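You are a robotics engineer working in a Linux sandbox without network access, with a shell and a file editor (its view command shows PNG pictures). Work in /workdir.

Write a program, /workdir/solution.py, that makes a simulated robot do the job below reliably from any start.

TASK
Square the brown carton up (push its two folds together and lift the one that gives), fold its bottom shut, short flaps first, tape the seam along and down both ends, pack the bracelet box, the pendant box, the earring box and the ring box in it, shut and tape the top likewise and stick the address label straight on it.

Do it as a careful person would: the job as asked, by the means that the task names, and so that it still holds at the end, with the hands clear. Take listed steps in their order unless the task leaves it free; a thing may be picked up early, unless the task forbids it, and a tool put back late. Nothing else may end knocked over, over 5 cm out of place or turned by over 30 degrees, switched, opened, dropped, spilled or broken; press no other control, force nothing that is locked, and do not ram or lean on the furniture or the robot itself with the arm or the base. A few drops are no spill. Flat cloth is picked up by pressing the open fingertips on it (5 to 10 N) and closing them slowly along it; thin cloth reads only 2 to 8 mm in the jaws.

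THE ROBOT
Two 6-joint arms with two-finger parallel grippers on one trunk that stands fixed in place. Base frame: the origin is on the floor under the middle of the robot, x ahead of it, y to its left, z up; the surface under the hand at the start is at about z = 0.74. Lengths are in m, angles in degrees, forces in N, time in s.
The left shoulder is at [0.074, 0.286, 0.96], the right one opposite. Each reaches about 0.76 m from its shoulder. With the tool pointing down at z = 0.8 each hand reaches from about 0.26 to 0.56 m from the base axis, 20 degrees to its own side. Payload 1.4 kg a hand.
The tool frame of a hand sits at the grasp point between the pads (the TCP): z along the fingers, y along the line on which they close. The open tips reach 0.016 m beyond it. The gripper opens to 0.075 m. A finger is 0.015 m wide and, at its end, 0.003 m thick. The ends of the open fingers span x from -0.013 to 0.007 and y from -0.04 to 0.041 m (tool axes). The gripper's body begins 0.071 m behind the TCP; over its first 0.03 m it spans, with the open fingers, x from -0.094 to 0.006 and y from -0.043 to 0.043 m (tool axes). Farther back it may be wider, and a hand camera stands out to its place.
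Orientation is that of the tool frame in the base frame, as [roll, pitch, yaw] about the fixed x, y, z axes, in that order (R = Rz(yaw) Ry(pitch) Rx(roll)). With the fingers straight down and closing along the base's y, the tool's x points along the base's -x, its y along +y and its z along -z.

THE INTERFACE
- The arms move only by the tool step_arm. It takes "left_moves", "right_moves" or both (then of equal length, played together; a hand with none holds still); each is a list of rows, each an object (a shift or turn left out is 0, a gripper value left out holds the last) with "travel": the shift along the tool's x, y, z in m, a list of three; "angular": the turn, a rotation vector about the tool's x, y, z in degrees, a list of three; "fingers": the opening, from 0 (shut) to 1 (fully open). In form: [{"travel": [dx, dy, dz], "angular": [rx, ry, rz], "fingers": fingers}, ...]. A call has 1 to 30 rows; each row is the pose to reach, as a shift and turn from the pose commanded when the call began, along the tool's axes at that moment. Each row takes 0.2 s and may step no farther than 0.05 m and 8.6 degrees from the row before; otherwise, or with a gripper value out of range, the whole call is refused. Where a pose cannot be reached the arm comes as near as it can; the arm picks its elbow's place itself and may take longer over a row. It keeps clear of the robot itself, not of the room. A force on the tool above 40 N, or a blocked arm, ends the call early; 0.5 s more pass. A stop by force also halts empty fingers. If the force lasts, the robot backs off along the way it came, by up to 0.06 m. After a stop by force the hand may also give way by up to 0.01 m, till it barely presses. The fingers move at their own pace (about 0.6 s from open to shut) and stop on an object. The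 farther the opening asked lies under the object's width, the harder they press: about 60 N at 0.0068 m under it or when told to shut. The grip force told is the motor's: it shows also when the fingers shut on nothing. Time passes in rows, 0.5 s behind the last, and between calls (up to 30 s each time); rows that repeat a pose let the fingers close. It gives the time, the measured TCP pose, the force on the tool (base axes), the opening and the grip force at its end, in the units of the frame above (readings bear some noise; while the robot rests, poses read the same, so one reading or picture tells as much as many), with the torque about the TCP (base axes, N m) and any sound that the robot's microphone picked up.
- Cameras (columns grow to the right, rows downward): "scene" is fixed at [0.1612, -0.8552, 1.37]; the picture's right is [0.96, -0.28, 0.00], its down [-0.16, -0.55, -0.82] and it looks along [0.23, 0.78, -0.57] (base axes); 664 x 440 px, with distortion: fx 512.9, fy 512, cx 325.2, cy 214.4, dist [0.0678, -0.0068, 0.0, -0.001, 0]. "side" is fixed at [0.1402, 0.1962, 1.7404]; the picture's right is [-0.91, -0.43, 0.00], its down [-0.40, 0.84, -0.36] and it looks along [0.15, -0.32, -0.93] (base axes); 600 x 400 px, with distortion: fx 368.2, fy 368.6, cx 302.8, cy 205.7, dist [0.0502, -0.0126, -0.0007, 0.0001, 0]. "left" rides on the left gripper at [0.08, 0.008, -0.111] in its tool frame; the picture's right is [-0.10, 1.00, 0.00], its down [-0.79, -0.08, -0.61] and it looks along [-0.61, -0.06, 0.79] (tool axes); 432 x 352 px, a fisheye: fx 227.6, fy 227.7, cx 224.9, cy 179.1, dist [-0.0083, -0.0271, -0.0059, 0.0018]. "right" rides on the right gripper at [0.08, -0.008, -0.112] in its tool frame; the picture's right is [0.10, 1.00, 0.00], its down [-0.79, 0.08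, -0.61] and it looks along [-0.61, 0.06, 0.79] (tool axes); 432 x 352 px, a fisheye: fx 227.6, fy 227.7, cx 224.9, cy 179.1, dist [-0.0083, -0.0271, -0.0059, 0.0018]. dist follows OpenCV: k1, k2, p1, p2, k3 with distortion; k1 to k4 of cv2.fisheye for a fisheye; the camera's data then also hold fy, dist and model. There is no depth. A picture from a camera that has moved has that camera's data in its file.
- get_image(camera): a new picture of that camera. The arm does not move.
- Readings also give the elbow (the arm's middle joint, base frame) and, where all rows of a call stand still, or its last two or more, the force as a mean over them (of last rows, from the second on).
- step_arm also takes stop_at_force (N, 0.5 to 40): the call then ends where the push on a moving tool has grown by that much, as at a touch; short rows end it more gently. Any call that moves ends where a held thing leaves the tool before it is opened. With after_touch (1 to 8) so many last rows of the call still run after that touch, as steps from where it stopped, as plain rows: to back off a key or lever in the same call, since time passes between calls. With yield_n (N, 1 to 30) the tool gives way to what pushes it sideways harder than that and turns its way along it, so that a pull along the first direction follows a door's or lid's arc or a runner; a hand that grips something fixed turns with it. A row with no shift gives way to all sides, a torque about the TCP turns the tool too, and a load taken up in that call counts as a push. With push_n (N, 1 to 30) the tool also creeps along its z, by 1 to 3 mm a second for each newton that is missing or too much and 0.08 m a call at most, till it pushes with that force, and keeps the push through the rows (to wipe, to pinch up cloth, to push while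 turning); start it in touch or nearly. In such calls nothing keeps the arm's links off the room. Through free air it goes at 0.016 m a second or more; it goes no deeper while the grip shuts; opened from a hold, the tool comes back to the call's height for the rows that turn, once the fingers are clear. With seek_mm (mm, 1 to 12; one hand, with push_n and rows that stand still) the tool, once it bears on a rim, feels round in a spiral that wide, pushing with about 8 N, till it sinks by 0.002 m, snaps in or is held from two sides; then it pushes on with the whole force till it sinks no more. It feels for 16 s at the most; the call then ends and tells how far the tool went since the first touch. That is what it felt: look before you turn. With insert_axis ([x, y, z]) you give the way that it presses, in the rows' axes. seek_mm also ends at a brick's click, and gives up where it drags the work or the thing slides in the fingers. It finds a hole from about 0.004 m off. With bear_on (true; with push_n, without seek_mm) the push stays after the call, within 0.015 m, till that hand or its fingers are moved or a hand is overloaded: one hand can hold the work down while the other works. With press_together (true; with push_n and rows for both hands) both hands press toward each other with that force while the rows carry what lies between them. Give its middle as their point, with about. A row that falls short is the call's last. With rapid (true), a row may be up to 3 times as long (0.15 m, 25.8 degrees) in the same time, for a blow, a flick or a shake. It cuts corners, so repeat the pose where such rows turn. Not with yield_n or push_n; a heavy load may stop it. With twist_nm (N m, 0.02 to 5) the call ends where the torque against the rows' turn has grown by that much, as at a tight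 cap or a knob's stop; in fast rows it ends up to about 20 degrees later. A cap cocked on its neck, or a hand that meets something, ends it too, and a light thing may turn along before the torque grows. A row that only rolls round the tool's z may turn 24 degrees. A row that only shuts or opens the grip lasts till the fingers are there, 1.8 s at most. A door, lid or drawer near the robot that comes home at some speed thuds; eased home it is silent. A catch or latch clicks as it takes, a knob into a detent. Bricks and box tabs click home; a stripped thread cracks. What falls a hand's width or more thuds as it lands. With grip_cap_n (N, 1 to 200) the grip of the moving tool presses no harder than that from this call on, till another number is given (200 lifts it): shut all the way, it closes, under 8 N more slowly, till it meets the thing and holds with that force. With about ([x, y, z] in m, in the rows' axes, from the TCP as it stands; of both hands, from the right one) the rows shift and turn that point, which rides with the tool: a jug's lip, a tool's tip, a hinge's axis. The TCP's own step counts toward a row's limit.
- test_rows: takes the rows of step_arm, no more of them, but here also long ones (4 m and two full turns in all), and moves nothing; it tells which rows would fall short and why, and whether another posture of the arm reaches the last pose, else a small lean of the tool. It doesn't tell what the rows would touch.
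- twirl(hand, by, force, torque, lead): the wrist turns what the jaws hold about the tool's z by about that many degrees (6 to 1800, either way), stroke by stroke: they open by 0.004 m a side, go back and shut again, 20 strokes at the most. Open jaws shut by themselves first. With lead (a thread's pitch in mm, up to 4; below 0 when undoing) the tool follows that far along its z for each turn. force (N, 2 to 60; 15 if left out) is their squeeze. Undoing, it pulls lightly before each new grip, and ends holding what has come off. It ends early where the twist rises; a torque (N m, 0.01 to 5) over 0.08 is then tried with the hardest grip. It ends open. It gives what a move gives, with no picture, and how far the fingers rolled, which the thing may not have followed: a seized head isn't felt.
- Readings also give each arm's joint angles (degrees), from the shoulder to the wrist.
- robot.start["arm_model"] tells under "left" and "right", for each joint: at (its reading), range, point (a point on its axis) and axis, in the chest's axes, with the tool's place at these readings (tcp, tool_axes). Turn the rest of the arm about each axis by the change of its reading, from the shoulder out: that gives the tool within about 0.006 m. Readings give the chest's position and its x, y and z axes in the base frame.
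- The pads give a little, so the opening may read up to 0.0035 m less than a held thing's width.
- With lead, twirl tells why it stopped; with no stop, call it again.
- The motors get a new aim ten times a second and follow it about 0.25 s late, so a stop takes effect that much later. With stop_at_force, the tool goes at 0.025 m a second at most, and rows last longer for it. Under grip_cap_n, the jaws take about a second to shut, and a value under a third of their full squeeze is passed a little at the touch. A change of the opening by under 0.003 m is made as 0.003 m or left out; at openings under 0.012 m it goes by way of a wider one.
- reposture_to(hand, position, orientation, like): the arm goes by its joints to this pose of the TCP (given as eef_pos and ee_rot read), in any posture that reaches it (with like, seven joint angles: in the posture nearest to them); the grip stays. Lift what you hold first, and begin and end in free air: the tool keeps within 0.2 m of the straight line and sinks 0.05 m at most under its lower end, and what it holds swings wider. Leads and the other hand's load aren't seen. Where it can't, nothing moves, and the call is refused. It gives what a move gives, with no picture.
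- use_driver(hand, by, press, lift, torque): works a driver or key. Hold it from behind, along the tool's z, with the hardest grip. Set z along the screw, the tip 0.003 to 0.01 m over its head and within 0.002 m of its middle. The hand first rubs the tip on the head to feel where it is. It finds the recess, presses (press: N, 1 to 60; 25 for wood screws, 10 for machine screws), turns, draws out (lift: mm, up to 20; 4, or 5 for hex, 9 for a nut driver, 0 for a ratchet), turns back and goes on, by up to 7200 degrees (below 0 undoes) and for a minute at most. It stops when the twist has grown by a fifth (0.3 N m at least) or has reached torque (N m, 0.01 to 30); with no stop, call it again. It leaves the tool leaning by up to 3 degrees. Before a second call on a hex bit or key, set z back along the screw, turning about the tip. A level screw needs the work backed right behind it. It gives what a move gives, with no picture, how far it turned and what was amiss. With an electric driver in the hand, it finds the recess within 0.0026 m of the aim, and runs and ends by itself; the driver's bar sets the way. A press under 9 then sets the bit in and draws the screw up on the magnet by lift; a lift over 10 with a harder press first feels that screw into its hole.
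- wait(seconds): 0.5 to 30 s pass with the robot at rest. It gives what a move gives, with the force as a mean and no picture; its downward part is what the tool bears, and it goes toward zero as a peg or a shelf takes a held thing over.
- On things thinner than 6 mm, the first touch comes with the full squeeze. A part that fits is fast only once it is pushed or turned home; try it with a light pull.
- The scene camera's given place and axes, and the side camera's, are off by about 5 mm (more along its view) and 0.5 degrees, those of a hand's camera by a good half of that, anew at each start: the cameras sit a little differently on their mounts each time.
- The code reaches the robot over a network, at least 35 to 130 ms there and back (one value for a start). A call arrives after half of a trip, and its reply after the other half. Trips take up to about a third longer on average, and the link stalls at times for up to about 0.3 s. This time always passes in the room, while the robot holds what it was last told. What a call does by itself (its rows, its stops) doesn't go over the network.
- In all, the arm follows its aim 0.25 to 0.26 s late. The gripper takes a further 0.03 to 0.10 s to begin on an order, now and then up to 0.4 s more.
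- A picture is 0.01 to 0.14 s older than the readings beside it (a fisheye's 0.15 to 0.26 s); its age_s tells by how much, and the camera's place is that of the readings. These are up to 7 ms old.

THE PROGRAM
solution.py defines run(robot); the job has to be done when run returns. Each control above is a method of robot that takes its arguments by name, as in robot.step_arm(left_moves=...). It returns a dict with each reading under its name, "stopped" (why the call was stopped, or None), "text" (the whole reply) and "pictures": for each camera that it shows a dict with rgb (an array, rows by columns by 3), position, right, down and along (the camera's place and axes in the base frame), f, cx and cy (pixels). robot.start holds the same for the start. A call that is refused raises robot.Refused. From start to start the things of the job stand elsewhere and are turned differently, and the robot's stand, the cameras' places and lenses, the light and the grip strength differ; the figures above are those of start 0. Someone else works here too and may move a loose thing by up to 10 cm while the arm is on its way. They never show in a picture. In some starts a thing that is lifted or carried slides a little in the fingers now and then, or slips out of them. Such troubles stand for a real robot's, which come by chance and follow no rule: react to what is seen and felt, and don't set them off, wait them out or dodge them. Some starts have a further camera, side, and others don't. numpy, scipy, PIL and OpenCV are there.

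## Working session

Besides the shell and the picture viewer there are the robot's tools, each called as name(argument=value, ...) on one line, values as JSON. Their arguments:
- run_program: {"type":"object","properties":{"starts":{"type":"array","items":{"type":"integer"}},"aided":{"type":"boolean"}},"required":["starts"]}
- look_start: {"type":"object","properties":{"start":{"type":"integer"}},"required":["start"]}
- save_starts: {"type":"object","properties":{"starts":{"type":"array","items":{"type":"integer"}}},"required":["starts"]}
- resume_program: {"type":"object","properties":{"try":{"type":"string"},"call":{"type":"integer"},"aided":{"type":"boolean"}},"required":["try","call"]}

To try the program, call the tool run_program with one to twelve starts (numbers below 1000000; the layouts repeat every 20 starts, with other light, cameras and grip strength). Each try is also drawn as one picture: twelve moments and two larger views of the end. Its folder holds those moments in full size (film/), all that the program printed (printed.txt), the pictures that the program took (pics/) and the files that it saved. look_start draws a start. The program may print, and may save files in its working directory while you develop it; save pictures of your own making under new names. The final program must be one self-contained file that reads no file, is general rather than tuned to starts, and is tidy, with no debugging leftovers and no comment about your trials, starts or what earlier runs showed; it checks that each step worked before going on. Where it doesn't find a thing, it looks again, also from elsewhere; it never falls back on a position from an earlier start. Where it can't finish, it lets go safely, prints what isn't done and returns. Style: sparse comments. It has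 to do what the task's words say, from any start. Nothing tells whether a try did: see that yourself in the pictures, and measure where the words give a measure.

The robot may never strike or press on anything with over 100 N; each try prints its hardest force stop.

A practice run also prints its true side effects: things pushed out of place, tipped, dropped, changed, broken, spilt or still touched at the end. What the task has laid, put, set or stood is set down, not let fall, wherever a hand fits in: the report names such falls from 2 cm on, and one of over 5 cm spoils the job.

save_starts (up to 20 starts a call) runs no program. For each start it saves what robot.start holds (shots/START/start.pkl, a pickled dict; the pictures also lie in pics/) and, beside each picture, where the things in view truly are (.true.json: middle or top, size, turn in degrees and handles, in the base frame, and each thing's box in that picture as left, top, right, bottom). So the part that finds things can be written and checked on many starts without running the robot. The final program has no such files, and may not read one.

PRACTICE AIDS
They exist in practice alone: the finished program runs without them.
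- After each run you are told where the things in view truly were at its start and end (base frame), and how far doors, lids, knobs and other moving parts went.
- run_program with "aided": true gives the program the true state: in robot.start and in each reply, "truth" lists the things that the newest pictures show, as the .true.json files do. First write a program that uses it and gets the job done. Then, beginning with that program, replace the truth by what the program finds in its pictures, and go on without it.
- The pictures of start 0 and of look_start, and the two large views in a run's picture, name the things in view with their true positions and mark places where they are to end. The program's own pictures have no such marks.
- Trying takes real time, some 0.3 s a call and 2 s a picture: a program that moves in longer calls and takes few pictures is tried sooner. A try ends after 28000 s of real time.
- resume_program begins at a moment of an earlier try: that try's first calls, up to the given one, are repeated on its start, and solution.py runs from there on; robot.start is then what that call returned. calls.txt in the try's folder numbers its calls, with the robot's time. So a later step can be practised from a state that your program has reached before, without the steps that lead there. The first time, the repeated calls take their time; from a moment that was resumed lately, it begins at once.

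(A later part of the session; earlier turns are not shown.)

```bash
cd /workdir; cat src/room.py src/bench.py src/survey.py
```

```text
PLATFORM = solid(frame(p=(-0.04, 0, 0.43)), 0.43, 1.0, 0.89)
TABLETOP = solid(frame(p=(0.6, 0, TABLE - 0.05)), 1.0, 2.0, 0.1)
SKINS = {w: skin(hand_shape(w)) for w in (0.0, 0.03, 0.055, 0.075)}
PARK = dict(left=vec(-27, -5, 108, 77, 63, -18), right=vec(-25, -12, 82, 72, 64, -80))


def hand_skin(opening, behind=-1.0):
    pts = SKINS[min(SKINS, key=lambda w: abs(w - opening))]
    return pts[pts[:, 2] < -behind]


def arm_balls(links):
    """Centres of balls, 0.04 in radius, along the forearm and round the wrist."""
    forearm = [links[..., 2, :] + s * (links[..., 3, :] - links[..., 2, :]) for s in (0, 0.25, 0.5, 0.75)]
    return np.concatenate([np.stack(forearm, -2), links[..., 3:, :]], -2)


def other(hand):
    return HANDS[1 - HANDS.index(hand)]


def choose(options, gaps, what):
    """The option that leaves the most room (m)."""
    require(len(gaps) and np.max(gaps) > -0.004, f'there is no room to {what}')
    return options[int(np.argmax(gaps))]


def easiest(room, poses, free, what, opening=0.03):
    """Of some paths for either hand, which leave free room at the carton, the one that leaves the most room in all."""
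    poses, free = poses[free > 0], free[free > 0]
    require(len(poses), f'there is no room to {what}')
    gaps = [np.minimum(room.ease(hand, poses, opening, room.solids('carton')).min(1), free) for hand in HANDS]
    return choose([{hand: poses[g.argmax()]} for hand, g in zip(HANDS, gaps)], [g.max() for g in gaps], what)


class Room:
    """What is known to stand where, and ways for the arms between it."""

    def __init__(self, arms):
        self.arms, self.things, self.held = arms, {}, {}
        self.load = dict.fromkeys(HANDS, np.zeros((0, 3)))

    def solids(self, *skip):
        return [s for name, thing in self.things.items() if name not in skip for s in thing.bulk()]

    def attach(self, hand, thing, grip):
        """Notes that a hand holds a thing; grip is the tool's pose seen from it."""
        self.things.pop(thing.name, None)
        self.held[hand], self.load[hand] = (thing, grip), at(inv(grip), skin(thing.extent()))

    def detach(self, hand):
        """Notes that what a hand held now lies on the table under it."""
        thing, grip = self.held.pop(hand)
        T = self.arms.pose(hand) @ inv(grip)
        self.things[thing.name] = thing.moved(on_table(*T[:2, 3], yaw_of(T)))
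        self.load[hand], self.arms.load[hand] = np.zeros((0, 3)), (0.0, Z)

    def arm(self, hand, q=None, opening=None):
        """Blocks round an arm and what it holds."""
        T, links = self.arms.kin[hand].posed(self.arms.aim[hand] if q is None else q)
        pieces = hand_shape(self.arms.width(hand) if opening is None else opening)
        blocks = [around(T, p) for p in pieces + [self.load[hand]] if len(p)]
        for i, j in ((0, 1), (2, 3), (3, 4), (4, 5)):
            link = links[j] - links[i]
            blocks.append(solid(tool((links[i] + links[j]) / 2, link, Y + 0.3 * X), 0.07, 0.07, np.linalg.norm(link) + 0.07))
        return blocks

    def gaps(self, hand, q, opening, solids, work=(), behind=0.02):
        """Room (m) at joint angles: to limits, robot, solids, and, but for the fingertips, to table and work."""
        kin = self.arms.kin[hand]
        T, links = kin.posed(q)
        motors = q - self.arms.offset[hand]
        slack = np.minimum(motors - kin.limits[:, 0], kin.limits[:, 1] - motors).min(-1)
        whole, rest = np.vstack([hand_skin(opening), self.load[hand]]), hand_skin(opening, behind)
        return np.min([slack / 250, gap_to(carried(T, whole), solids).min(-1),
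                       gap_to(carried(kin.posed(motors)[0], hand_skin(opening)), [PLATFORM]).min(-1) + 0.005,
                       gap_to(carried(T, rest), [TABLETOP, *work]).min(-1),
                       gap_to(arm_balls(links), [TABLETOP, *solids, *work], 0.1).min(-1) - 0.04,
                       gap_to(arm_balls(links), [PLATFORM], 0.1).min(-1) - 0.025], axis=0)

    def ease(self, hand, T, opening, solids, work=(), behind=0.02):
        """As gaps, for poses; those out of reach are not looked into."""
        q, slack = self.arms.solve(hand, T)
        gap = slack / 250
        gap[slack > 0] = np.minimum(gap[slack > 0], self.gaps(hand, q[slack > 0], opening, solids, work, behind))
        return gap

    def route(self, hand, goal, opening, margin=0.035):
        """Joint angles to pass on a short way to goal that keeps off everything."""
        arms, start = self.arms, self.arms.aim[hand]
        solids = self.solids() + self.arm(other(hand)) + [TABLETOP]
        ends = arms.kin[hand].posed(np.array([start, goal]))[0]
        moves = [(up * Z - back * T[:3, 2], T) for T in ends for up, back in ((0.05, 0), (0.12, 0), (0.2, 0), (0, 0.05), (0.06, 0.08))]
        near, slack = arms.solve(hand, np.array([shifted(T, d) for d, T in moves]))
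        rng = np.random.default_rng(0)
        mix = rng.uniform(0, 1, (120, 1)) * (goal - start) + start + rng.normal(0, 1, (120, 6)) * (12, 14, 14, 20, 12, 12) - (0, 15, 0, 10, 0, 0)
        nodes = np.vstack([near[slack > 1], PARK[hand], mix])
        nodes = np.vstack([start, goal, nodes[self.gaps(hand, nodes, opening, solids) > 0.01][:45]])
        weight = vec(1.3, 1.3, 1, 0.7, 0.7, 0.4)
        cost = np.linalg.norm((nodes[:, None] - nodes) * weight, axis=-1) + 8
        tight = np.minimum(self.gaps(hand, nodes[:2], opening, solids), margin) - 0.003
        known = {}
        for _ in range(250):
            before = dijkstra(cost, indices=1, return_predecessors=True)[1]
            way = [0]
            for _ in nodes:
                if way[-1] != 1:
                    way.append(before[way[-1]])
            fresh = [(i, j) for i, j in zip(way, way[1:]) if (min(i, j), max(i, j)) not in known]
            if not fresh:
                break
            for i, j in fresh:
                q = np.linspace(nodes[i], nodes[j], 3 + int(cost[i, j] / 4))
                away = np.linalg.norm((q[:, None] - nodes[:2]) * weight, axis=-1)
                short = np.minimum(margin, (tight + away / 1500).min(1)) - self.gaps(hand, q, opening, solids)
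                known[min(i, j), max(i, j)] = short.max()
                cost[i, j] = cost[j, i] = cost[i, j] + 20000 * max(short.max(), 0)
        worst = max(known.get((min(i, j), max(i, j)), 1.0) for i, j in zip(way, way[1:]))
        require(worst < margin - 0.005, f'the {hand} arm finds no free way')
        return list(nodes[way[1:]])

    def travel(self, hand, goal, fingers=None, rate=45.0):
        """Takes an arm through free air to a pose or to joint angles."""
        arms = self.arms
        q = goal if goal.ndim == 1 else arms.solve(hand, goal)[0]
        opening = max(arms.width(hand), fingers or 0)
        arms.swing(rate, fingers, hold=1, **{hand: self.route(hand, q, opening)})

    def park(self, hands=HANDS):
        for hand in hands:
            if np.abs(self.arms.aim[hand] - PARK[hand]).max() > 3:
                self.travel(hand, PARK[hand])
def sure(thing):
    return thing.share > 0.55 and thing.colour > 0.35 and thing.doubt < 0.006


def merit(thing):
    return thing.share + 0.7 * thing.colour


class Bench(Room):
    """A room that is kept up to date from pictures."""

    def __init__(self, arms):
        super().__init__(arms)
        self.table_colours, self.latest, self.stations = {}, {}, {}
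        self.inland = np.where((GRID[..., 0] > 0.2) & (GRID[..., 0] < 0.7), 1.0, 0.0)

    def develop(self, view):
        usual = self.table_colours.get(view.name, vec(-0.01, -0.09, 4.8))
        view.colours, self.table_colours[view.name] = colours(view, robot_mask(self.arms, view), usual)
        view.tints = {}
        return view

    def pictures(self, *hands, every=False):
        """Views from the fixed cameras and those of some hands, which count most; new ones only if time has passed."""
        views, now = [], self.arms.reply['time']
        for camera in [*self.arms.fixed, *(HANDS if every else hands)]:
            if self.latest.get(camera, (None,))[0] != now:
                self.latest[camera] = now, self.develop(self.arms.look(camera))
            views.append(self.latest[camera][1])
            views[-1].doubt = 0.6 if camera in hands else 1.5
        return views

    def map_table(self, views):
        """Works out how far each spot lies inside the table's free top."""
        covered = gap_to(GRID + 0.005 * Z, self.solids()) < 0.012
        top = ndimage.binary_fill_holes(ndimage.binary_closing((tint_at(views, 'table', GRID[:, :, None]) > 0.45) | covered))
        self.inland = 0.01 * (ndimage.distance_transform_edt(top) - ndimage.distance_transform_edt(~top)) - 0.005

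    def inside(self, pts):
        cells = np.moveaxis((pts - GRID[0, 0])[..., :2] / 0.01, -1, 0)
        return ndimage.map_coordinates(self.inland, cells, order=1, mode='nearest')

    def hiding(self, name):
        """Blocks that may hide the named thing."""
        held = [s for hand, (thing, grip) in self.held.items() if thing.name != name
                for s in thing.moved(self.arms.pose(hand) @ inv(grip)).bulk()]
        return held + self.solids(name, *['feeder'] * (name == 'label'), *['label'] * (name == 'carton'))

    def search(self, guesses, views, radius=2.0):
        """The best match for any of some guesses at one thing, within radius of where they put it."""
        others, spots = self.hiding(guesses[0].name), GRID[self.inland > -0.03]
        spots = spots[gap_to(spots + 0.005 * Z, others) > 0.01]
        for guess in list(guesses):
            near = spots[np.linalg.norm(spots - guess.T[:3, 3], axis=1) < radius]
            guesses = [*guesses, *(hunt(guess, views, near) if len(near) else ())]
        return max((fit(guess, views, others) for guess in guesses), key=merit)

    def vantages(self, hand, pts, count, seed=0):
        """Varied postures, well above the table, from which a hand's camera sees some points."""
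        arms, middle = self.arms, pts.mean(0)
        view = View(arms.robot.start['pictures'][hand])
        view.name, view.hands, view.T = hand, {hand: (None, 0.075)}, arms.mount[hand]
        shown = np.pad(~robot_mask(arms, view)[15:-15, 15:-15], 15)
        bearing = np.degrees(np.arctan2(*(middle - arms.kin[hand].points[0])[1::-1])) * arms.kin[hand].axes[0, 2]
        q = np.random.default_rng(seed).uniform((bearing - 35, -5, 50, 15, 50, -85), (bearing + 15, 55, 120, 82, 130, 85), (3000, 6))
        corners = carried(arms.kin[hand].posed(q)[0], np.vstack(hand_shape(0.075)))
        low, high = corners.min(1), corners.max(1)
        q = q[(np.abs(low[:, 2] - 0.922 - 0.3 * (middle[2] - TABLE)) < 0.047) & (low[:, 0] > 0.17) & (high[:, 0] < min(middle[0] + 0.17, 0.64))]
        q = q[self.gaps(hand, q, 0.075, self.solids() + self.arm(other(hand))) > 0.02]
        if not len(q):
            return []
        cameras = arms.kin[hand].posed(q)[0] @ arms.mount[hand]
        seen = pixels(shown, view.project(carried(np.linalg.inv(cameras), pts), np.eye(4))).mean(1)
        pool = q[np.argsort(0.5 * np.linalg.norm(cameras[:, :3, 3] - middle, axis=1) - seen)[:max(count, len(q) // 5)]]
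        chosen = [pool[0]]
        for _ in range(count - 1):
            gap = np.min([np.linalg.norm((pool - q) / vec(15, 20, 25, 20, 20, 50), axis=1) for q in chosen], axis=0)
            chosen.append(pool[gap.argmax()])
        return sorted(chosen, key=lambda q: q[5])

    def look_round(self, pts, seed):
        """Views of some points from new places, and then with the arms out of the way."""
        views, free = [], [hand for hand in HANDS if hand not in self.held]
        self.park(free)
        for hand in free:
            for q in self.vantages(hand, pts, 2, seed):
                self.travel(hand, q)
                views.append(self.develop(self.arms.look(hand)))
            self.park([hand])
        return views + self.pictures(every=True)

    def glimpse(self, name, *hands):
        """Whether a thing is about where and as it is believed to be; the belief is refined if so."""
        for every in (False, True):
            found = fit(self.things[name], self.pictures(*hands, every=every), self.hiding(name))
            if sure(found) and (every or found.share > 0.75 and found.doubt < 0.003):
                self.things[name] = found
                return True
        return False

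    def see(self, name, *hands, instead=()):
        """Finds a thing where it is believed to be, else nearby or as one of instead, else from other viewpoints."""
        guesses = [self.things[name], *instead]
        if self.glimpse(name, *hands) and self.things[name].share > 0.75:
            return self.things[name]
        found = self.search(guesses, self.pictures(*hands, every=True), 0.13)
        for seed, pts in enumerate((at(guesses[0].T, cuboid((0.2, 0.2, 0))), GRID[15:50:8, 15:95:10].reshape(-1, 3))):
            if not sure(found):
                found = self.search(guesses, self.look_round(pts, seed))
        require(sure(found), f'the {name} cannot be found')
        self.things[name] = found
        return found

    def approach(self, name, plan, opening):
        """Goes to the first poses of the paths that plan gives for a thing, looks again, and follows it if it has moved."""
        arms = self.arms
        for _ in range(4):
            planned = self.things[name]
            paths = plan(planned)
            self.park([hand for hand in HANDS if hand not in paths and hand not in self.held])
            for hand, path in paths.items():
                self.travel(hand, path[0], None if hand in self.held else opening)
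            arms.settle(*paths)
            seen = self.see(name, *paths)
            if close(seen.T, planned.T, 0.015, 7) and all(close(arms.told(h), p[0], 0.002, 1) for h, p in paths.items()):
                return seen, {hand: [seen.T @ inv(planned.T) @ T for T in path] for hand, path in paths.items()}
        raise Failed(f'the {name} does not stay where it was seen')

    def seen_grip(self, hand):
        """How a hand is seen to hold its thing, which may have slid or turned between the pads."""
        (thing, grip), T = self.held[hand], self.arms.pose(hand)
        found = fit(thing.moved(T @ inv(grip)), self.pictures(hand), [], T @ frame(turn(X, 90)))
        return inv(found.T) @ T if sure(found) else grip
def find_flat(room):
    """The flat carton, roughly, from cameras that are not calibrated yet."""
    arms, views = room.arms, []
    for _ in range(3):
        views += room.pictures(every=True)
        for view in views:
            view.doubt = 15 if view.name in HANDS else 3
        flat = room.search([Lying(on_table(0.4, -0.1, -90), 2)], views)
        if flat.share > 0.55 and flat.colour > 0.5:
            return flat.moved(flat.T, [2])
        arms.swing(hold=1, **{hand: (arms.aim[hand] + PARK[hand]) / 2 for hand in HANDS})
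    raise Failed('the carton cannot be found')


def survey(room):
    """Calibrates arms and cameras on the flat carton, and returns the pictures taken for it."""
    arms = room.arms
    flat = room.things['carton'] = find_flat(room)
    arms.swing(fingers=0.075, hold=1, **PARK)
    pts, dirs = flat_outline()
    before = room.pictures()
    views = list(before)
    for hand in HANDS:
        for q in room.vantages(hand, at(flat.T, pts[::6]), 7):
            arms.swing(**{hand: q}, hold=1)
            views.append(arms.look(hand))
            arms.learn(hand)
        arms.swing(**{hand: PARK[hand]}, hold=1)
    then, now = (fit(flat, pictures, []).T for pictures in (before, room.pictures()))
    require(close(then, now, 0.004, 1.5), 'the carton was moved meanwhile')
    images, F = [brownness(arms, view) for view in views], flat.T
    for reaches, least in (((30, 20, 12, 7, 4, 3), 0.6), ((12, 7, 4, 3), 0.5)):
        sightings = []
        for view, image in zip(views, images):
            T, information, share = locate_camera(arms.placed(view), image, at(F, pts), dirs @ F[:3, :3].T, reaches)
            if share > least and apart(T, view.T)[0] < 0.06:
                sightings.append((view.name, view.readings.get(view.name, [None])[0], inv(F) @ T, information))
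        require(sightings, 'the carton is not seen well enough')
        F = calibrate(arms, sightings, F)
    require(all(sum(s[0] == hand for s in sightings) > 2 for hand in HANDS), 'the hands cannot be calibrated')
    room.things['carton'], room.latest = flat.moved(F), {}
    return [room.develop(arms.placed(view)) for view in views]


def take_stock(room):
    """Finds everything that the job needs."""
    views, somewhere = survey(room), on_table(0.4, 0.1, 0)
    views += room.pictures(*HANDS)
    for view in views:
        view.doubt = 1.5
    room.map_table(views)
    for thing in [Gun('tape gun', on_table(0.4, -0.45, 0)), Label(somewhere, FEEDER)] + [Box(n, somewhere, s) for n, s in BOXES.items()]:
        found = room.search([thing], views)
        if not sure(found):
            views += room.look_round(at(thing.T, cuboid((0.3, 0.3, 0))), len(views))
            found = room.search([thing], views)
        require(sure(found), f'the {thing.name} cannot be found')
        room.things[thing.name] = found
        if thing.name == 'label':
            room.things['feeder'] = Feeder('feeder', found.T)
    room.map_table(views)
```

```bash
cd /workdir; cat src/boxes.py src/squaring.py src/turning.py
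```

```text
# Place in the carton (x, y), height of release, and how the hand holds and leans the box (tilt, shift, lean).
SLOTS = {'bracelet box': (-0.03, 0.033, 0.008, 14, -0.006, 24), 'pendant box': (-0.045, -0.017, 0.018, 11, -0.006, -11),
         'earring box': (0.048, -0.021, 0.018, 10, -0.012, -11), 'ring box': (0.062, 0.028, 0.012, 21, -0.006, 24)}


def box_grip(box, yaw, tilt, shift, lean=0):
    """Tool pose, seen from a box, with the jaws across its upper half."""
    R = turn(X, lean) @ turn(Y, -tilt)
    return fingertip(frame(turn(Z, yaw)), (shift, 0, box.size[2] - 0.014), R @ -Z, R @ X)


def box_turns(box):
    return range(0, 360, 90 if box.size[0] == box.size[1] else 180)


def packing_grips(box):
    return np.array([box_grip(box, yaw, *SLOTS[box.name][3:5]) for yaw in box_turns(box)])


def table_poses(poses):
    """From poses at a box on the table: those well above it, just above it and at it."""
    poses = np.repeat(poses[..., None, :, :], 3, -3)
    poses[..., 0, :3, 3] += 0.05 * Z - 0.02 * poses[..., 0, :3, 2]
    poses[..., 1, :3, 3] += 0.03 * Z
    return poses


def reachable(room, hand, poses, box):
    """Room for a hand at table poses (any leading shape) round a box."""
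    return room.ease(hand, table_poses(poses), 0.075, room.solids(box.name), behind=0.0).min(-1)


def free_places(room, box, zone=()):
    """Poses for a box on the table, clear of other things and of zone, and how well the right hand could pack it from each."""
    places = np.array([on_table(x, y, yaw) for x in np.arange(0.235, 0.67, 0.025) for y in np.arange(-0.35, 0.33, 0.025)
                       for yaw in range(0, 180, 30)])
    pts = carried(places, skin(box.extent()))
    gun = [(T, half + 0.04) for T, half in room.things['tape gun'].bulk()]
    places = places[(gap_to(pts, [*room.solids(box.name), *gun, *zone]).min(-1) > 0.022) & (room.inside(pts).min(-1) > 0.015)]
    return places, reachable(room, 'right', places[:, None] @ packing_grips(box), box).max(-1)


def relay_plan(room, box, places, worth):
    """The hand, its pose at the box, its grip and the place (of some, with their worth) that suit best to move a box."""
    places, worth = np.concatenate([places, places @ frame(turn(Z, 180))]), np.tile(worth, 2)
    shifts = np.unique(np.clip((-0.025, 0, 0.025), *max(box.size[0] / 2 - 0.028, 0) * vec(-1, 1)))
    holds = [(yaw, tilt, shift) for yaw in box_turns(box) for tilt in range(-50, 51, 10) for shift in shifts]
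    leans, options, scores = (0, -12, 12, -24, 24), [], []
    for hand in HANDS:
        picks = np.array([[box.T @ box_grip(box, *hold, lean) for lean in leans] for hold in holds])
        gaps = np.minimum(reachable(room, hand, picks, box), 0.014) - np.abs(leans) / 5000
        gaps -= np.array([[abs(tilt) / 12000 + abs(shift) / 12] for _, tilt, shift in holds])
        for i in np.argsort(-gaps.max(1))[:8]:
            grip = box_grip(box, *holds[i])
            slack = room.arms.solve(hand, table_poses(places @ grip))[1].min(-1)
            ranked = np.argsort(-worth - np.minimum(slack / 250, 0.014))[:1 + (slack > 0).sum()]
            likely = np.r_[ranked[:15], ranked[15::1 + len(ranked) // 25]]
            there = np.minimum(reachable(room, hand, places[likely] @ grip, box), gaps[i].max()) + worth[likely]
            options += [(hand, picks[i, gaps[i].argmax()], grip, place) for place in places[likely]]
            scores += list(there + 0.004)
    return choose(options, scores, f'move the {box.name}')


def take(room, name, plan):
    """Picks a box up; plan gives the hand, its pose, its grip and anything more, and what it last gave is returned."""
    arms, plans = room.arms, []

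    def paths(box):
        plans.append(plan(box))
        return {plans[-1][0]: table_poses(plans[-1][1])}

    box, path = room.approach(name, paths, 0.075)
    hand, _, grip = plans[-1][:3]
    above, near, pose = path[hand]
    arms.go(**{hand: near}, speed=0.08, hold=1)
    arms.settle(hand)
    arms.go(**{hand: pose}, speed=0.05, hold=1)
    arms.grip(hand, 0, most=40)
    require(arms.holds(hand, box.size[1]), f'the {name} was missed')
    room.attach(hand, box, grip)
    arms.go(**{hand: above}, speed=0.08, hold=1)
    require(arms.holds(hand, box.size[1]), f'the {name} has slipped')
    return plans[-1]


def put(room, hand, place):
    arms, (box, grip) = room.arms, room.held[hand]
    above, near, pose = table_poses(place @ grip)
    room.travel(hand, above)
    require(arms.holds(hand, box.size[1]), f'the {box.name} has slipped')
    sunk = TABLE - at(pose @ inv(room.seen_grip(hand)), box.extent()[0])[:, 2].min()
    pose = shifted(pose, max(sunk - 0.002, 0) * Z)
    arms.go(**{hand: shifted(pose, 0.015 * Z)}, speed=0.08, hold=1)
    arms.settle(hand)
    arms.go(**{hand: pose}, speed=0.04, hold=1)
    arms.grip(hand, 0.075)
    room.detach(hand)
    arms.go(**{hand: [near, above]}, speed=0.1, hold=1)


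def relay(room, name, zone=(), for_packing=False):
    """Moves a box out of zone, and if it can be, or must be, to where the right hand can pack it from."""

    def plan(box):
        places, ease = free_places(room, box, zone)
        keep = ease > 0.008 if for_packing and (ease > 0.008).any() else ease > -1
        worth = (np.clip(ease, -0.01, 0.025) - 0.025) / 12 - np.linalg.norm(places[:, :2, 3] - box.T[:2, 3], axis=1) / 300
        return relay_plan(room, box, places[keep], worth[keep])

    hand, _, _, place = take(room, name, plan)
    put(room, hand, place)
    see_box(room, name, hand)


def see_box(room, name, *hands):
    """Finds a box, on whichever face it lies."""
    a, b, c = BOXES[name]
    return room.see(name, *hands, instead=[Box(name, room.things[name].T, s) for s in ((a, b, c), (a, c, b), (b, c, a))])


def clear(room, zone):
    """Moves the boxes that lie in the way."""
    for name in [name for name in BOXES if name in room.things] * 2:
        box = room.things[name] if room.glimpse(name) else see_box(room, name)
        if gap_to(at(box.T, skin(box.extent(), 0.01)), zone).min() < 0.006:
            relay(room, name, zone)


def stow(room):
    """Lowers the box in the right hand into the carton, leaning, so that hand and camera pass between the flaps."""
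    arms, (box, grip) = room.arms, room.held['right']
    x, y, fall, tilt, shift, lean = SLOTS[box.name]
    place = frame(turn(X, lean) @ turn(Z, 90 - 90 * np.sign(x)), (x, y, 0)) @ frame(p=-box.size[2] / 2 * Z)
    place[2, 3] += FLOOR + fall - at(place, box.extent()[0])[:, 2].min()
    pose = place @ box_grip(box, 0, tilt, shift)
    upright = tool(*(pose[:3, i] * (1, 0, 1) for i in (3, 2, 0)))
    way = [shifted(upright, 0.17 * Z), shifted(upright, 0.09 * Z), shifted(pose, 0.03 * Z), pose]
    carton, paths = room.approach('carton', lambda carton: dict(right=[carton.T @ T for T in way]), None)
    require(arms.holds('right', box.size[1]), f'the {box.name} has slipped')
    meant, held = (at(inv(carton.T) @ paths['right'][-1] @ inv(g), box.extent()[0]) for g in (grip, room.seen_grip('right')))
    slid = vec((meant - held)[:, 0].mean(), 0, max(meant[:, 2].min() - held[:, 2].min(), 0))
    require(np.abs(slid).max() < 0.016, f'the {box.name} has slid in the fingers')
    way = [shifted(T, carton.T[:3, :3] @ slid) for T in paths['right']]
    for T in way[1:3]:
        arms.go(right=T, speed=0.07, hold=1)
        arms.correct('right')
    arms.go(right=way[3], speed=0.04, hold=1)
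    require(close(arms.pose('right'), way[3], 0.014, 6), f'the {box.name} does not go in')
    arms.grip('right', box.size[1] + 0.008)
    room.detach('right')
    del room.things[box.name]
    arms.go(right=way[2], speed=0.06)
    arms.go(right=way[1::-1], speed=0.1, hold=1)


def in_carton(room, name):
    """Whether the right hand, which is over the carton, sees the named box in it."""
    spots = at(room.things['carton'].T, block(np.arange(-0.08, 0.081, 0.01), np.arange(-0.05, 0.051, 0.01), (0.035,)))
    view = room.pictures('right')[-1]
    return np.nansum(pixels(tint(view, name), view.project(spots)) > 0.4) >= 4


def pack(room, name):
    def plan(box):
        grips = packing_grips(box)
        grip = choose(grips, reachable(room, 'right', box.T @ grips, box), f'take the {name}')
        return 'right', box.T @ grip, grip

    if name in room.things:
        box = see_box(room, name)
        for _ in range(3):
            if reachable(room, 'right', box.T @ packing_grips(box), box).max() < 0.005:
                relay(room, name, for_packing=True)
                box = room.things[name]
        take(room, name, plan)
        stow(room)
        if not in_carton(room, name):
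            room.things[name] = box
            raise Failed(f'the {name} is not in the carton')
STEEP, LEANING = (tool((0, 0, 0), (0.3, b, -1), (-1, 0.15, 0)) for b in (0.42, 0.8))
NAIL = max(block((-0.005, 0.007), (-0.0025, 0.0025), (0.016,)), key=lambda p: at(STEEP, p) @ (0, 1, -0.5))


def pin(F, a, b, z, T=STEEP):
    """The left hand's pose that puts the leading corner of its shut fingers at a place on the lying carton F."""
    return F @ shifted(T, vec(a, b, z) - at(T, NAIL))


def lever(F, a, z, b=-0.095, ahead=0.1):
    return fingertip(F, (a, b, z), (-0.5, ahead, -1), -Y)


def arc(F, angle, *where):
    """The right hand's pose that holds the right wall up at an angle."""
    r, out = np.interp(angle, (40, 90), (0.126, 0.115)), np.interp(angle, (40, 90), (0, 0.005))
    c, s = np.cos(np.radians(angle)), np.sin(np.radians(angle))
    return lever(F, 0.1 + r * c + out * s, 0.003 + r * s - out * c, *where)


def squaring_room(room, F):
    """Room for both hands, and for the carton, if it is squared at F."""
    fixed = room.solids('carton', *BOXES)
    left = [pin(F, 0, -0.15, 0.01), pin(F, 0, -0.135, 0), pin(F, 0, -0.135, 0.022, LEANING), pin(F, 0, -0.11, 0.004, LEANING),
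            pin(F, -0.04, -0.135, 0.03, LEANING), pin(F, -0.04, -0.15, 0.1, LEANING)]
    right = [lever(F, 0.255, 0.06), lever(F, 0.25, 0.002), arc(F, 50), arc(F, 115), arc(F, 40, -0.02, 0.2), arc(F, 140, -0.02, 0.2)]
    swept = at(F, np.vstack([Lying(F, skew).corners() for skew in (2, 140)]))
    return min(room.ease('left', np.array(left), 0, fixed).min(), room.ease('right', np.array(right), 0, fixed).min(),
               gap_to(swept, fixed).min() - 0.005, room.inside(at(F, [(0, -0.135, 0)]))[0] + 0.01,
               lifting_plan(room, Lying(F, 90), room.stations['packing'], fixed)[0])


def drag(room, goal, force=8.0):
    """Slides the flat carton to goal under the open fingertips of one hand."""

    def plan(carton):
        turns = [turn(Z, bearing) @ turn(Y, lean) for bearing in range(0, 360, 15) for lean in (-25, -12, 0, 12, 25)]
        grips = np.array([fingertip(np.eye(4), (a, 0, 0.009), R @ -Z, R @ -X) for a in (0.04, 0.07, 0.1) for R in turns])
        poses = np.array([blend(carton.T, goal, s) for s in (0, 0, 0.33, 0.67, 1, 1)]) @ grips[:, None]
        poses[:, (0, -1), 2, 3] += 0.05
        return easiest(room, poses, 0.012 - np.abs(grips[:, 0, 3] - 0.07) / 20, 'drag the carton', 0.075)

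    arms = room.arms
    carton, paths = room.approach('carton', plan, 0.075)
    (hand, path), = paths.items()
    arms.go(**{hand: shifted(path[1], 0.015 * Z)}, speed=0.06, hold=1)
    arms.settle(hand)
    arms.go(**{hand: path[1]}, speed=0.04, hold=1)
    arms.press(**{hand: force})
    arms.go(**{hand: path[2:5]}, speed=0.04, hold=1, push={hand: force * (0.4 * unit(path[4][:3, 3] - path[1][:3, 3]) - Z)})
    room.things['carton'] = carton.moved(goal)
    arms.press(**{hand: 0})
    arms.go(**{hand: path[5]}, speed=0.08, hold=1)


def make_room(room):
    """Moves boxes, and if need be the flat carton, so that it can be squared and then stood at the stations."""
    for _ in range(4):
        carton = room.see('carton')
        F, goal = carton.T, None
        if squaring_room(room, F) < 0.003:
            goals = np.array([on_table(*g) for g in block((0.45, 0.465, 0.48), np.arange(-0.22, 0, 0.015), range(-105, -74, 5))])
            goals = goals[gap_to(carried(goals, skin(carton.extent())), room.solids('carton', *BOXES)).min(-1) > 0.012]
            gaps = vec(*[squaring_room(room, T) for T in goals])
            boxes = np.array([at(room.things[name].T, room.things[name].extent()[0]) for name in BOXES])
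            cost = [np.hypot(*apart(F, T) / vec(40, 8000)) + 0.003 * (gap_to(boxes, carton.moved(T).bulk()).min(1) < 0.006).sum() for T in goals]
            if gaps.max(initial=-1) > squaring_room(room, F) + 0.003:
                goal = choose(goals, np.minimum(gaps, 0.012) - cost + 0.004, 'square the carton')
        there = F if goal is None else goal
        swept = [solid(there @ P, *size) for P, size in plates(140)]
        swept += [s for k in (0.5, 1) if goal is not None for s in carton.moved(blend(F, goal, k)).bulk()]
        clear(room, swept + [solid(there @ frame(p=(0.04, -0.13, 0)), 0.2, 0.05, 0.06)] + station_zone(room))
        if goal is None:
            return
        drag(room, goal)
    raise Failed('the carton does not come to where it can be squared')


def prise_open(room, lower):
    """Pins the lower layer by the ledge that its flap shows, pushes the right fold in and lifts it."""
    arms = room.arms
    carton, _ = room.approach('carton', lambda c: dict(left=[pin(c.T, 0, -0.135, 0.06)], right=[lever(c.T, 0.255, 0.06)]), 0.0)
    F = carton.T
    nail = lambda: at(inv(F) @ arms.pose('left'), NAIL)
    arms.go(left=pin(F, 0, -0.135, 0.03), right=lever(F, 0.255, 0.03), speed=0.08, hold=1)
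    arms.go(left=pin(F, 0, -0.135, -0.002), right=lever(F, 0.25, 0.002), speed=0.03, hold=1)
    table = nail()[2] - 0.002 - lower
    for s in (-0.035, -0.012, 0.008):
        arms.go(left=pin(F, 0, -0.1175 + 0.9 * s, table + 0.007 - 0.3 * s), speed=0.025, hold=1)
        if s == -0.012:
            arms.correct('left')
    arms.go(left=pin(F, 0, -0.107, table), speed=0.02, hold=1)
    arms.go(left=pin(F, 0, nail()[1], table + 0.002), speed=0.02, hold=2, push=dict(left=-12 * Z))
    F = F @ frame(p=(0, nail()[1] + 0.116, 0))
    for T in (lever(F, 0.228, 0.003), arc(F, 8), arc(F, 20), arc(F, 32)):
        arms.go(right=T, speed=0.025, hold=1)
    room.things['carton'] = carton.moved(F, [30])
    opened = room.glimpse('carton', 'right') and room.things['carton'].settings[0] > 15
    if opened:
        arms.go(left=pin(F, 0, -0.116, table + 0.002, LEANING), spin=15, hold=1)
        arms.go(right=[arc(F, a) for a in range(35, 116, 5)], speed=0.08, hold=1)
        arms.wait(5)
    end = 35 if opened else 2
    arms.go(right=[arc(F, a) for a in np.linspace(115 if opened else 32, end, 12)], speed=0.08, hold=1)
    let_go(room, F)
    room.things['carton'] = carton.moved(F, [54 if opened else 2])


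def let_go(room, F):
    arms = room.arms
    arms.press(left=0)
    left, right = (arms.told(hand) for hand in HANDS)
    arms.go(left=[shifted(left, F[:3, :3] @ d) for d in ((0, -0.02, 0.015), (0, -0.04, 0.1))],
            right=[shifted(right, F[:3, :3] @ d) for d in ((0.02, 0, 0), (0.04, 0, 0.06))], speed=0.08, hold=1)


def overfold(room):
    """Pins the lower flap and holds the walls far past square for a while, so that they spring back to square."""
    arms, first = room.arms, room.things['carton'].settings[0] - 15
    carton, _ = room.approach('carton', lambda c: dict(left=[pin(c.T, -0.04, -0.15, 0.1, LEANING)],
                                                       right=[shifted(arc(c.T, first, -0.02, 0.2), 0.1 * Z)]), 0.0)
    F = carton.T
    arms.go(left=pin(F, -0.04, -0.135, 0.03, LEANING), speed=0.1, hold=1)
    arms.go(left=pin(F, -0.04, -0.108, 0.022, LEANING), right=arc(F, first, -0.02, 0.2), speed=0.08, hold=1)
    arms.go(left=pin(F, -0.04, -0.108, 0.007, LEANING), speed=0.03, hold=2, push=dict(left=-12 * Z))
    arms.go(right=[arc(F, a, -0.02, 0.2) for a in np.linspace(first, 140, 20)], speed=0.1, hold=1)
    arms.wait(15)
    arms.go(right=[arc(F, a, -0.02, 0.2) for a in range(135, 69, -5)], speed=0.08, hold=1)
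    let_go(room, F)
    room.things['carton'] = carton.moved(F, [89])


def square(room):
    for lower in (0, 0, 0.002, -0.002, 0.001, -0.001, 0.003, 0):
        room.park()
        carton = room.see('carton', instead=[Lying(room.things['carton'].T, skew) for skew in (2, 30, 55, 85)])
        if carton.settings[0] > 82:
            return
        if carton.settings[0] > 25:
            overfold(room)
        else:
            make_room(room)
            prise_open(room, lower)
    raise Failed('the carton does not stay square')
def resting(R, xy, ends, lift=0.0):
    """Pose of the carton's middle when it is turned by R and its lowest edge is lift above the table."""
    corners = block((-HALF[0], HALF[0]), ends, (-HALF[2], HALF[2])) @ R.T
    return frame(R, (*xy[:2], TABLE + lift - corners[:, 2].min()))


@lru_cache
def upper_flap_grips():
    """Grips on the upper long flap of the lying carton, seen from its middle, and the room that they leave to the rest."""
    parts = [solid(frame(p=(0, 0, -HALF[2])) @ T, *size) for T, size in plates()]
    grips = np.array([tool((a, -0.104, 0.0717), turn(Z, yaw) @ Y, side * turn(Z, yaw) @ X)
                      for a in np.arange(-0.06, 0.061, 0.015) for yaw in range(-60, 61, 10) for side in (1, -1)])
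    free = np.minimum(gap_to(carried(grips, hand_skin(0.03)), parts[:6] + parts[8:]).min(-1),
                      gap_to(carried(grips, hand_skin(0.03, 0.049)), parts[6:8]).min(-1))
    return grips[free > 0.006], free[free > 0.006]


def lifting_plan(room, carton, station, solids):
    """Room, hand and poses to take the lying carton by its upper flap and stand it, mouth up, at a station."""
    depth = (LOW if carton.taped else HIGH) - 0.048
    ends, edge = (-HALF[1], depth), frame(p=(0, depth, -HALF[2]))
    middle = carton.T @ frame(p=(WIDE / 2 * np.cos(np.radians(carton.settings[0])), 0, HALF[2]))
    first = middle @ edge @ frame(turn(X, -15)) @ inv(edge)
    yaw = yaw_of(carton.T) + wrap(yaw_of(station) - yaw_of(carton.T), 180)
    last = resting(turn(Z, yaw) @ turn(X, -90), station[:2, 3], ends)
    way = [resting(T[:3, :3], T[:2, 3], ends, 0.016) for T in (blend(first, last, s) for s in np.linspace(0.12, 1, 8))]
    grips, free = upper_flap_grips()
    grips = frame(p=X * WIDE / 2 * np.cos(np.radians(carton.settings[0]))) @ grips
    poses = np.array([first, first, first, *way, last, last]) @ grips[:, None]
    poses[:, :2, :3, 3] = (middle @ grips)[:, None, :3, 3]
    poses[:, 0, :3, 3] += 0.008 * Z - 0.06 * (middle @ grips)[:, :3, 2]
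    poses[:, -1, :3, 3] += 0.05 * Z - 0.02 * poses[:, -1, :3, 2]
    gaps = {hand: np.minimum(room.ease(hand, poses, 0.03, solids).min(1), 2.5 * free) for hand in HANDS}
    hand = max(HANDS, key=lambda h: gaps[h].max())
    return gaps[hand].max(), hand, poses[gaps[hand].argmax()]


def postures(carton, taped):
    """The ways in which a carton that is being turned over may have come to rest."""
    T = carton.T
    return [Lying(T, 88, taped), Lying(T @ frame(turn(Z, 180)), 88, taped), Standing(T, LOW if taped else HIGH)]


def stand_up(room, station, taped):
    arms = room.arms
    carton = room.see('carton', instead=postures(room.things['carton'], taped))
    if isinstance(carton, Standing):
        return

    def plan(carton):
        gap, hand, path = lifting_plan(room, carton, station, room.solids('carton'))
        return choose([{hand: path}], [gap], 'stand the carton up')

    carton, paths = room.approach('carton', plan, 0.03)
    (hand, path), = paths.items()
    arms.go(**{hand: path[1]}, speed=0.1)
    arms.go(**{hand: path[2]}, speed=0.06)
    arms.grip(hand, 0)
    require(arms.holds(hand, BOARD), 'the flap was missed')
    arms.go(**{hand: path[3:-2]}, speed=0.12, spin=25, hold=1)
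    arms.go(**{hand: path[-2]}, speed=0.03, hold=1)
    room.things['carton'] = Standing(station, LOW if taped else HIGH)
    arms.grip(hand, 0.03)
    arms.go(**{hand: path[-1]}, speed=0.1)
    room.park()
    require(isinstance(room.see('carton', instead=postures(carton, taped)), Standing), 'the carton does not stand')


def landing(T):
    """The carton that stood at T, taped side up, once it has been drawn over."""
    return Lying(T @ frame(turn(Z, 180), (0, -0.098, 0)), 88, taped=True)


def tipping_plan(room, T, solids):
    """Room and poses for two right fingertips that press on the carton's top, draw it over and let it slide down."""
    pivot, touch = T @ frame(p=(0, -HALF[2], 0)), vec(0, 0.024, HIGH)
    spots = [touch + 0.03 * Z] + [turn(X, a) @ touch for a in (0, 10, 20, 29, 37)]
    spots += [(0, -0.085, 0.125), (0, -0.09, 0.095), (0, -0.13, 0.12)]
    turns = [turn(X, lean) for lean in (45, 40, 50, 35, 30)]
    poses = np.array([[fingertip(pivot, p, R @ -Z, side * R @ Y) for p in spots] for R in turns for side in (1, -1)])
    gaps = np.minimum(room.ease('right', poses, 0.055, solids).min(1), 0.012)
    return gaps.max(), poses[gaps.argmax()]


def tip_over(room):
    def plan(carton):
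        gap, path = tipping_plan(room, carton.T, room.solids('carton'))
        return choose([dict(right=path)], [gap], 'turn the carton over')

    arms = room.arms
    if isinstance(room.things['carton'], Lying):
        return
    standing, paths = room.approach('carton', plan, 0.055)
    path = paths['right']
    arms.go(right=blend(path[0], path[1], 0.5), speed=0.05, hold=1)
    arms.settle('right')
    arms.go(right=path[1], speed=0.04, hold=2, push=dict(right=-4 * Z))
    for T, force in zip(path[2:], (4, 4, 3, 2, 0, 0, 0)):
        arms.go(right=T, speed=0.04, push=dict(right=-force * Z))
    room.things['carton'] = landing(standing.T)
    room.park()
    carton = room.see('carton', instead=[standing, Standing(room.things['carton'].T @ frame(turn(Z, 180)), LOW)])
    require(isinstance(carton, Lying) or carton.height == LOW, 'the carton did not go over')
```

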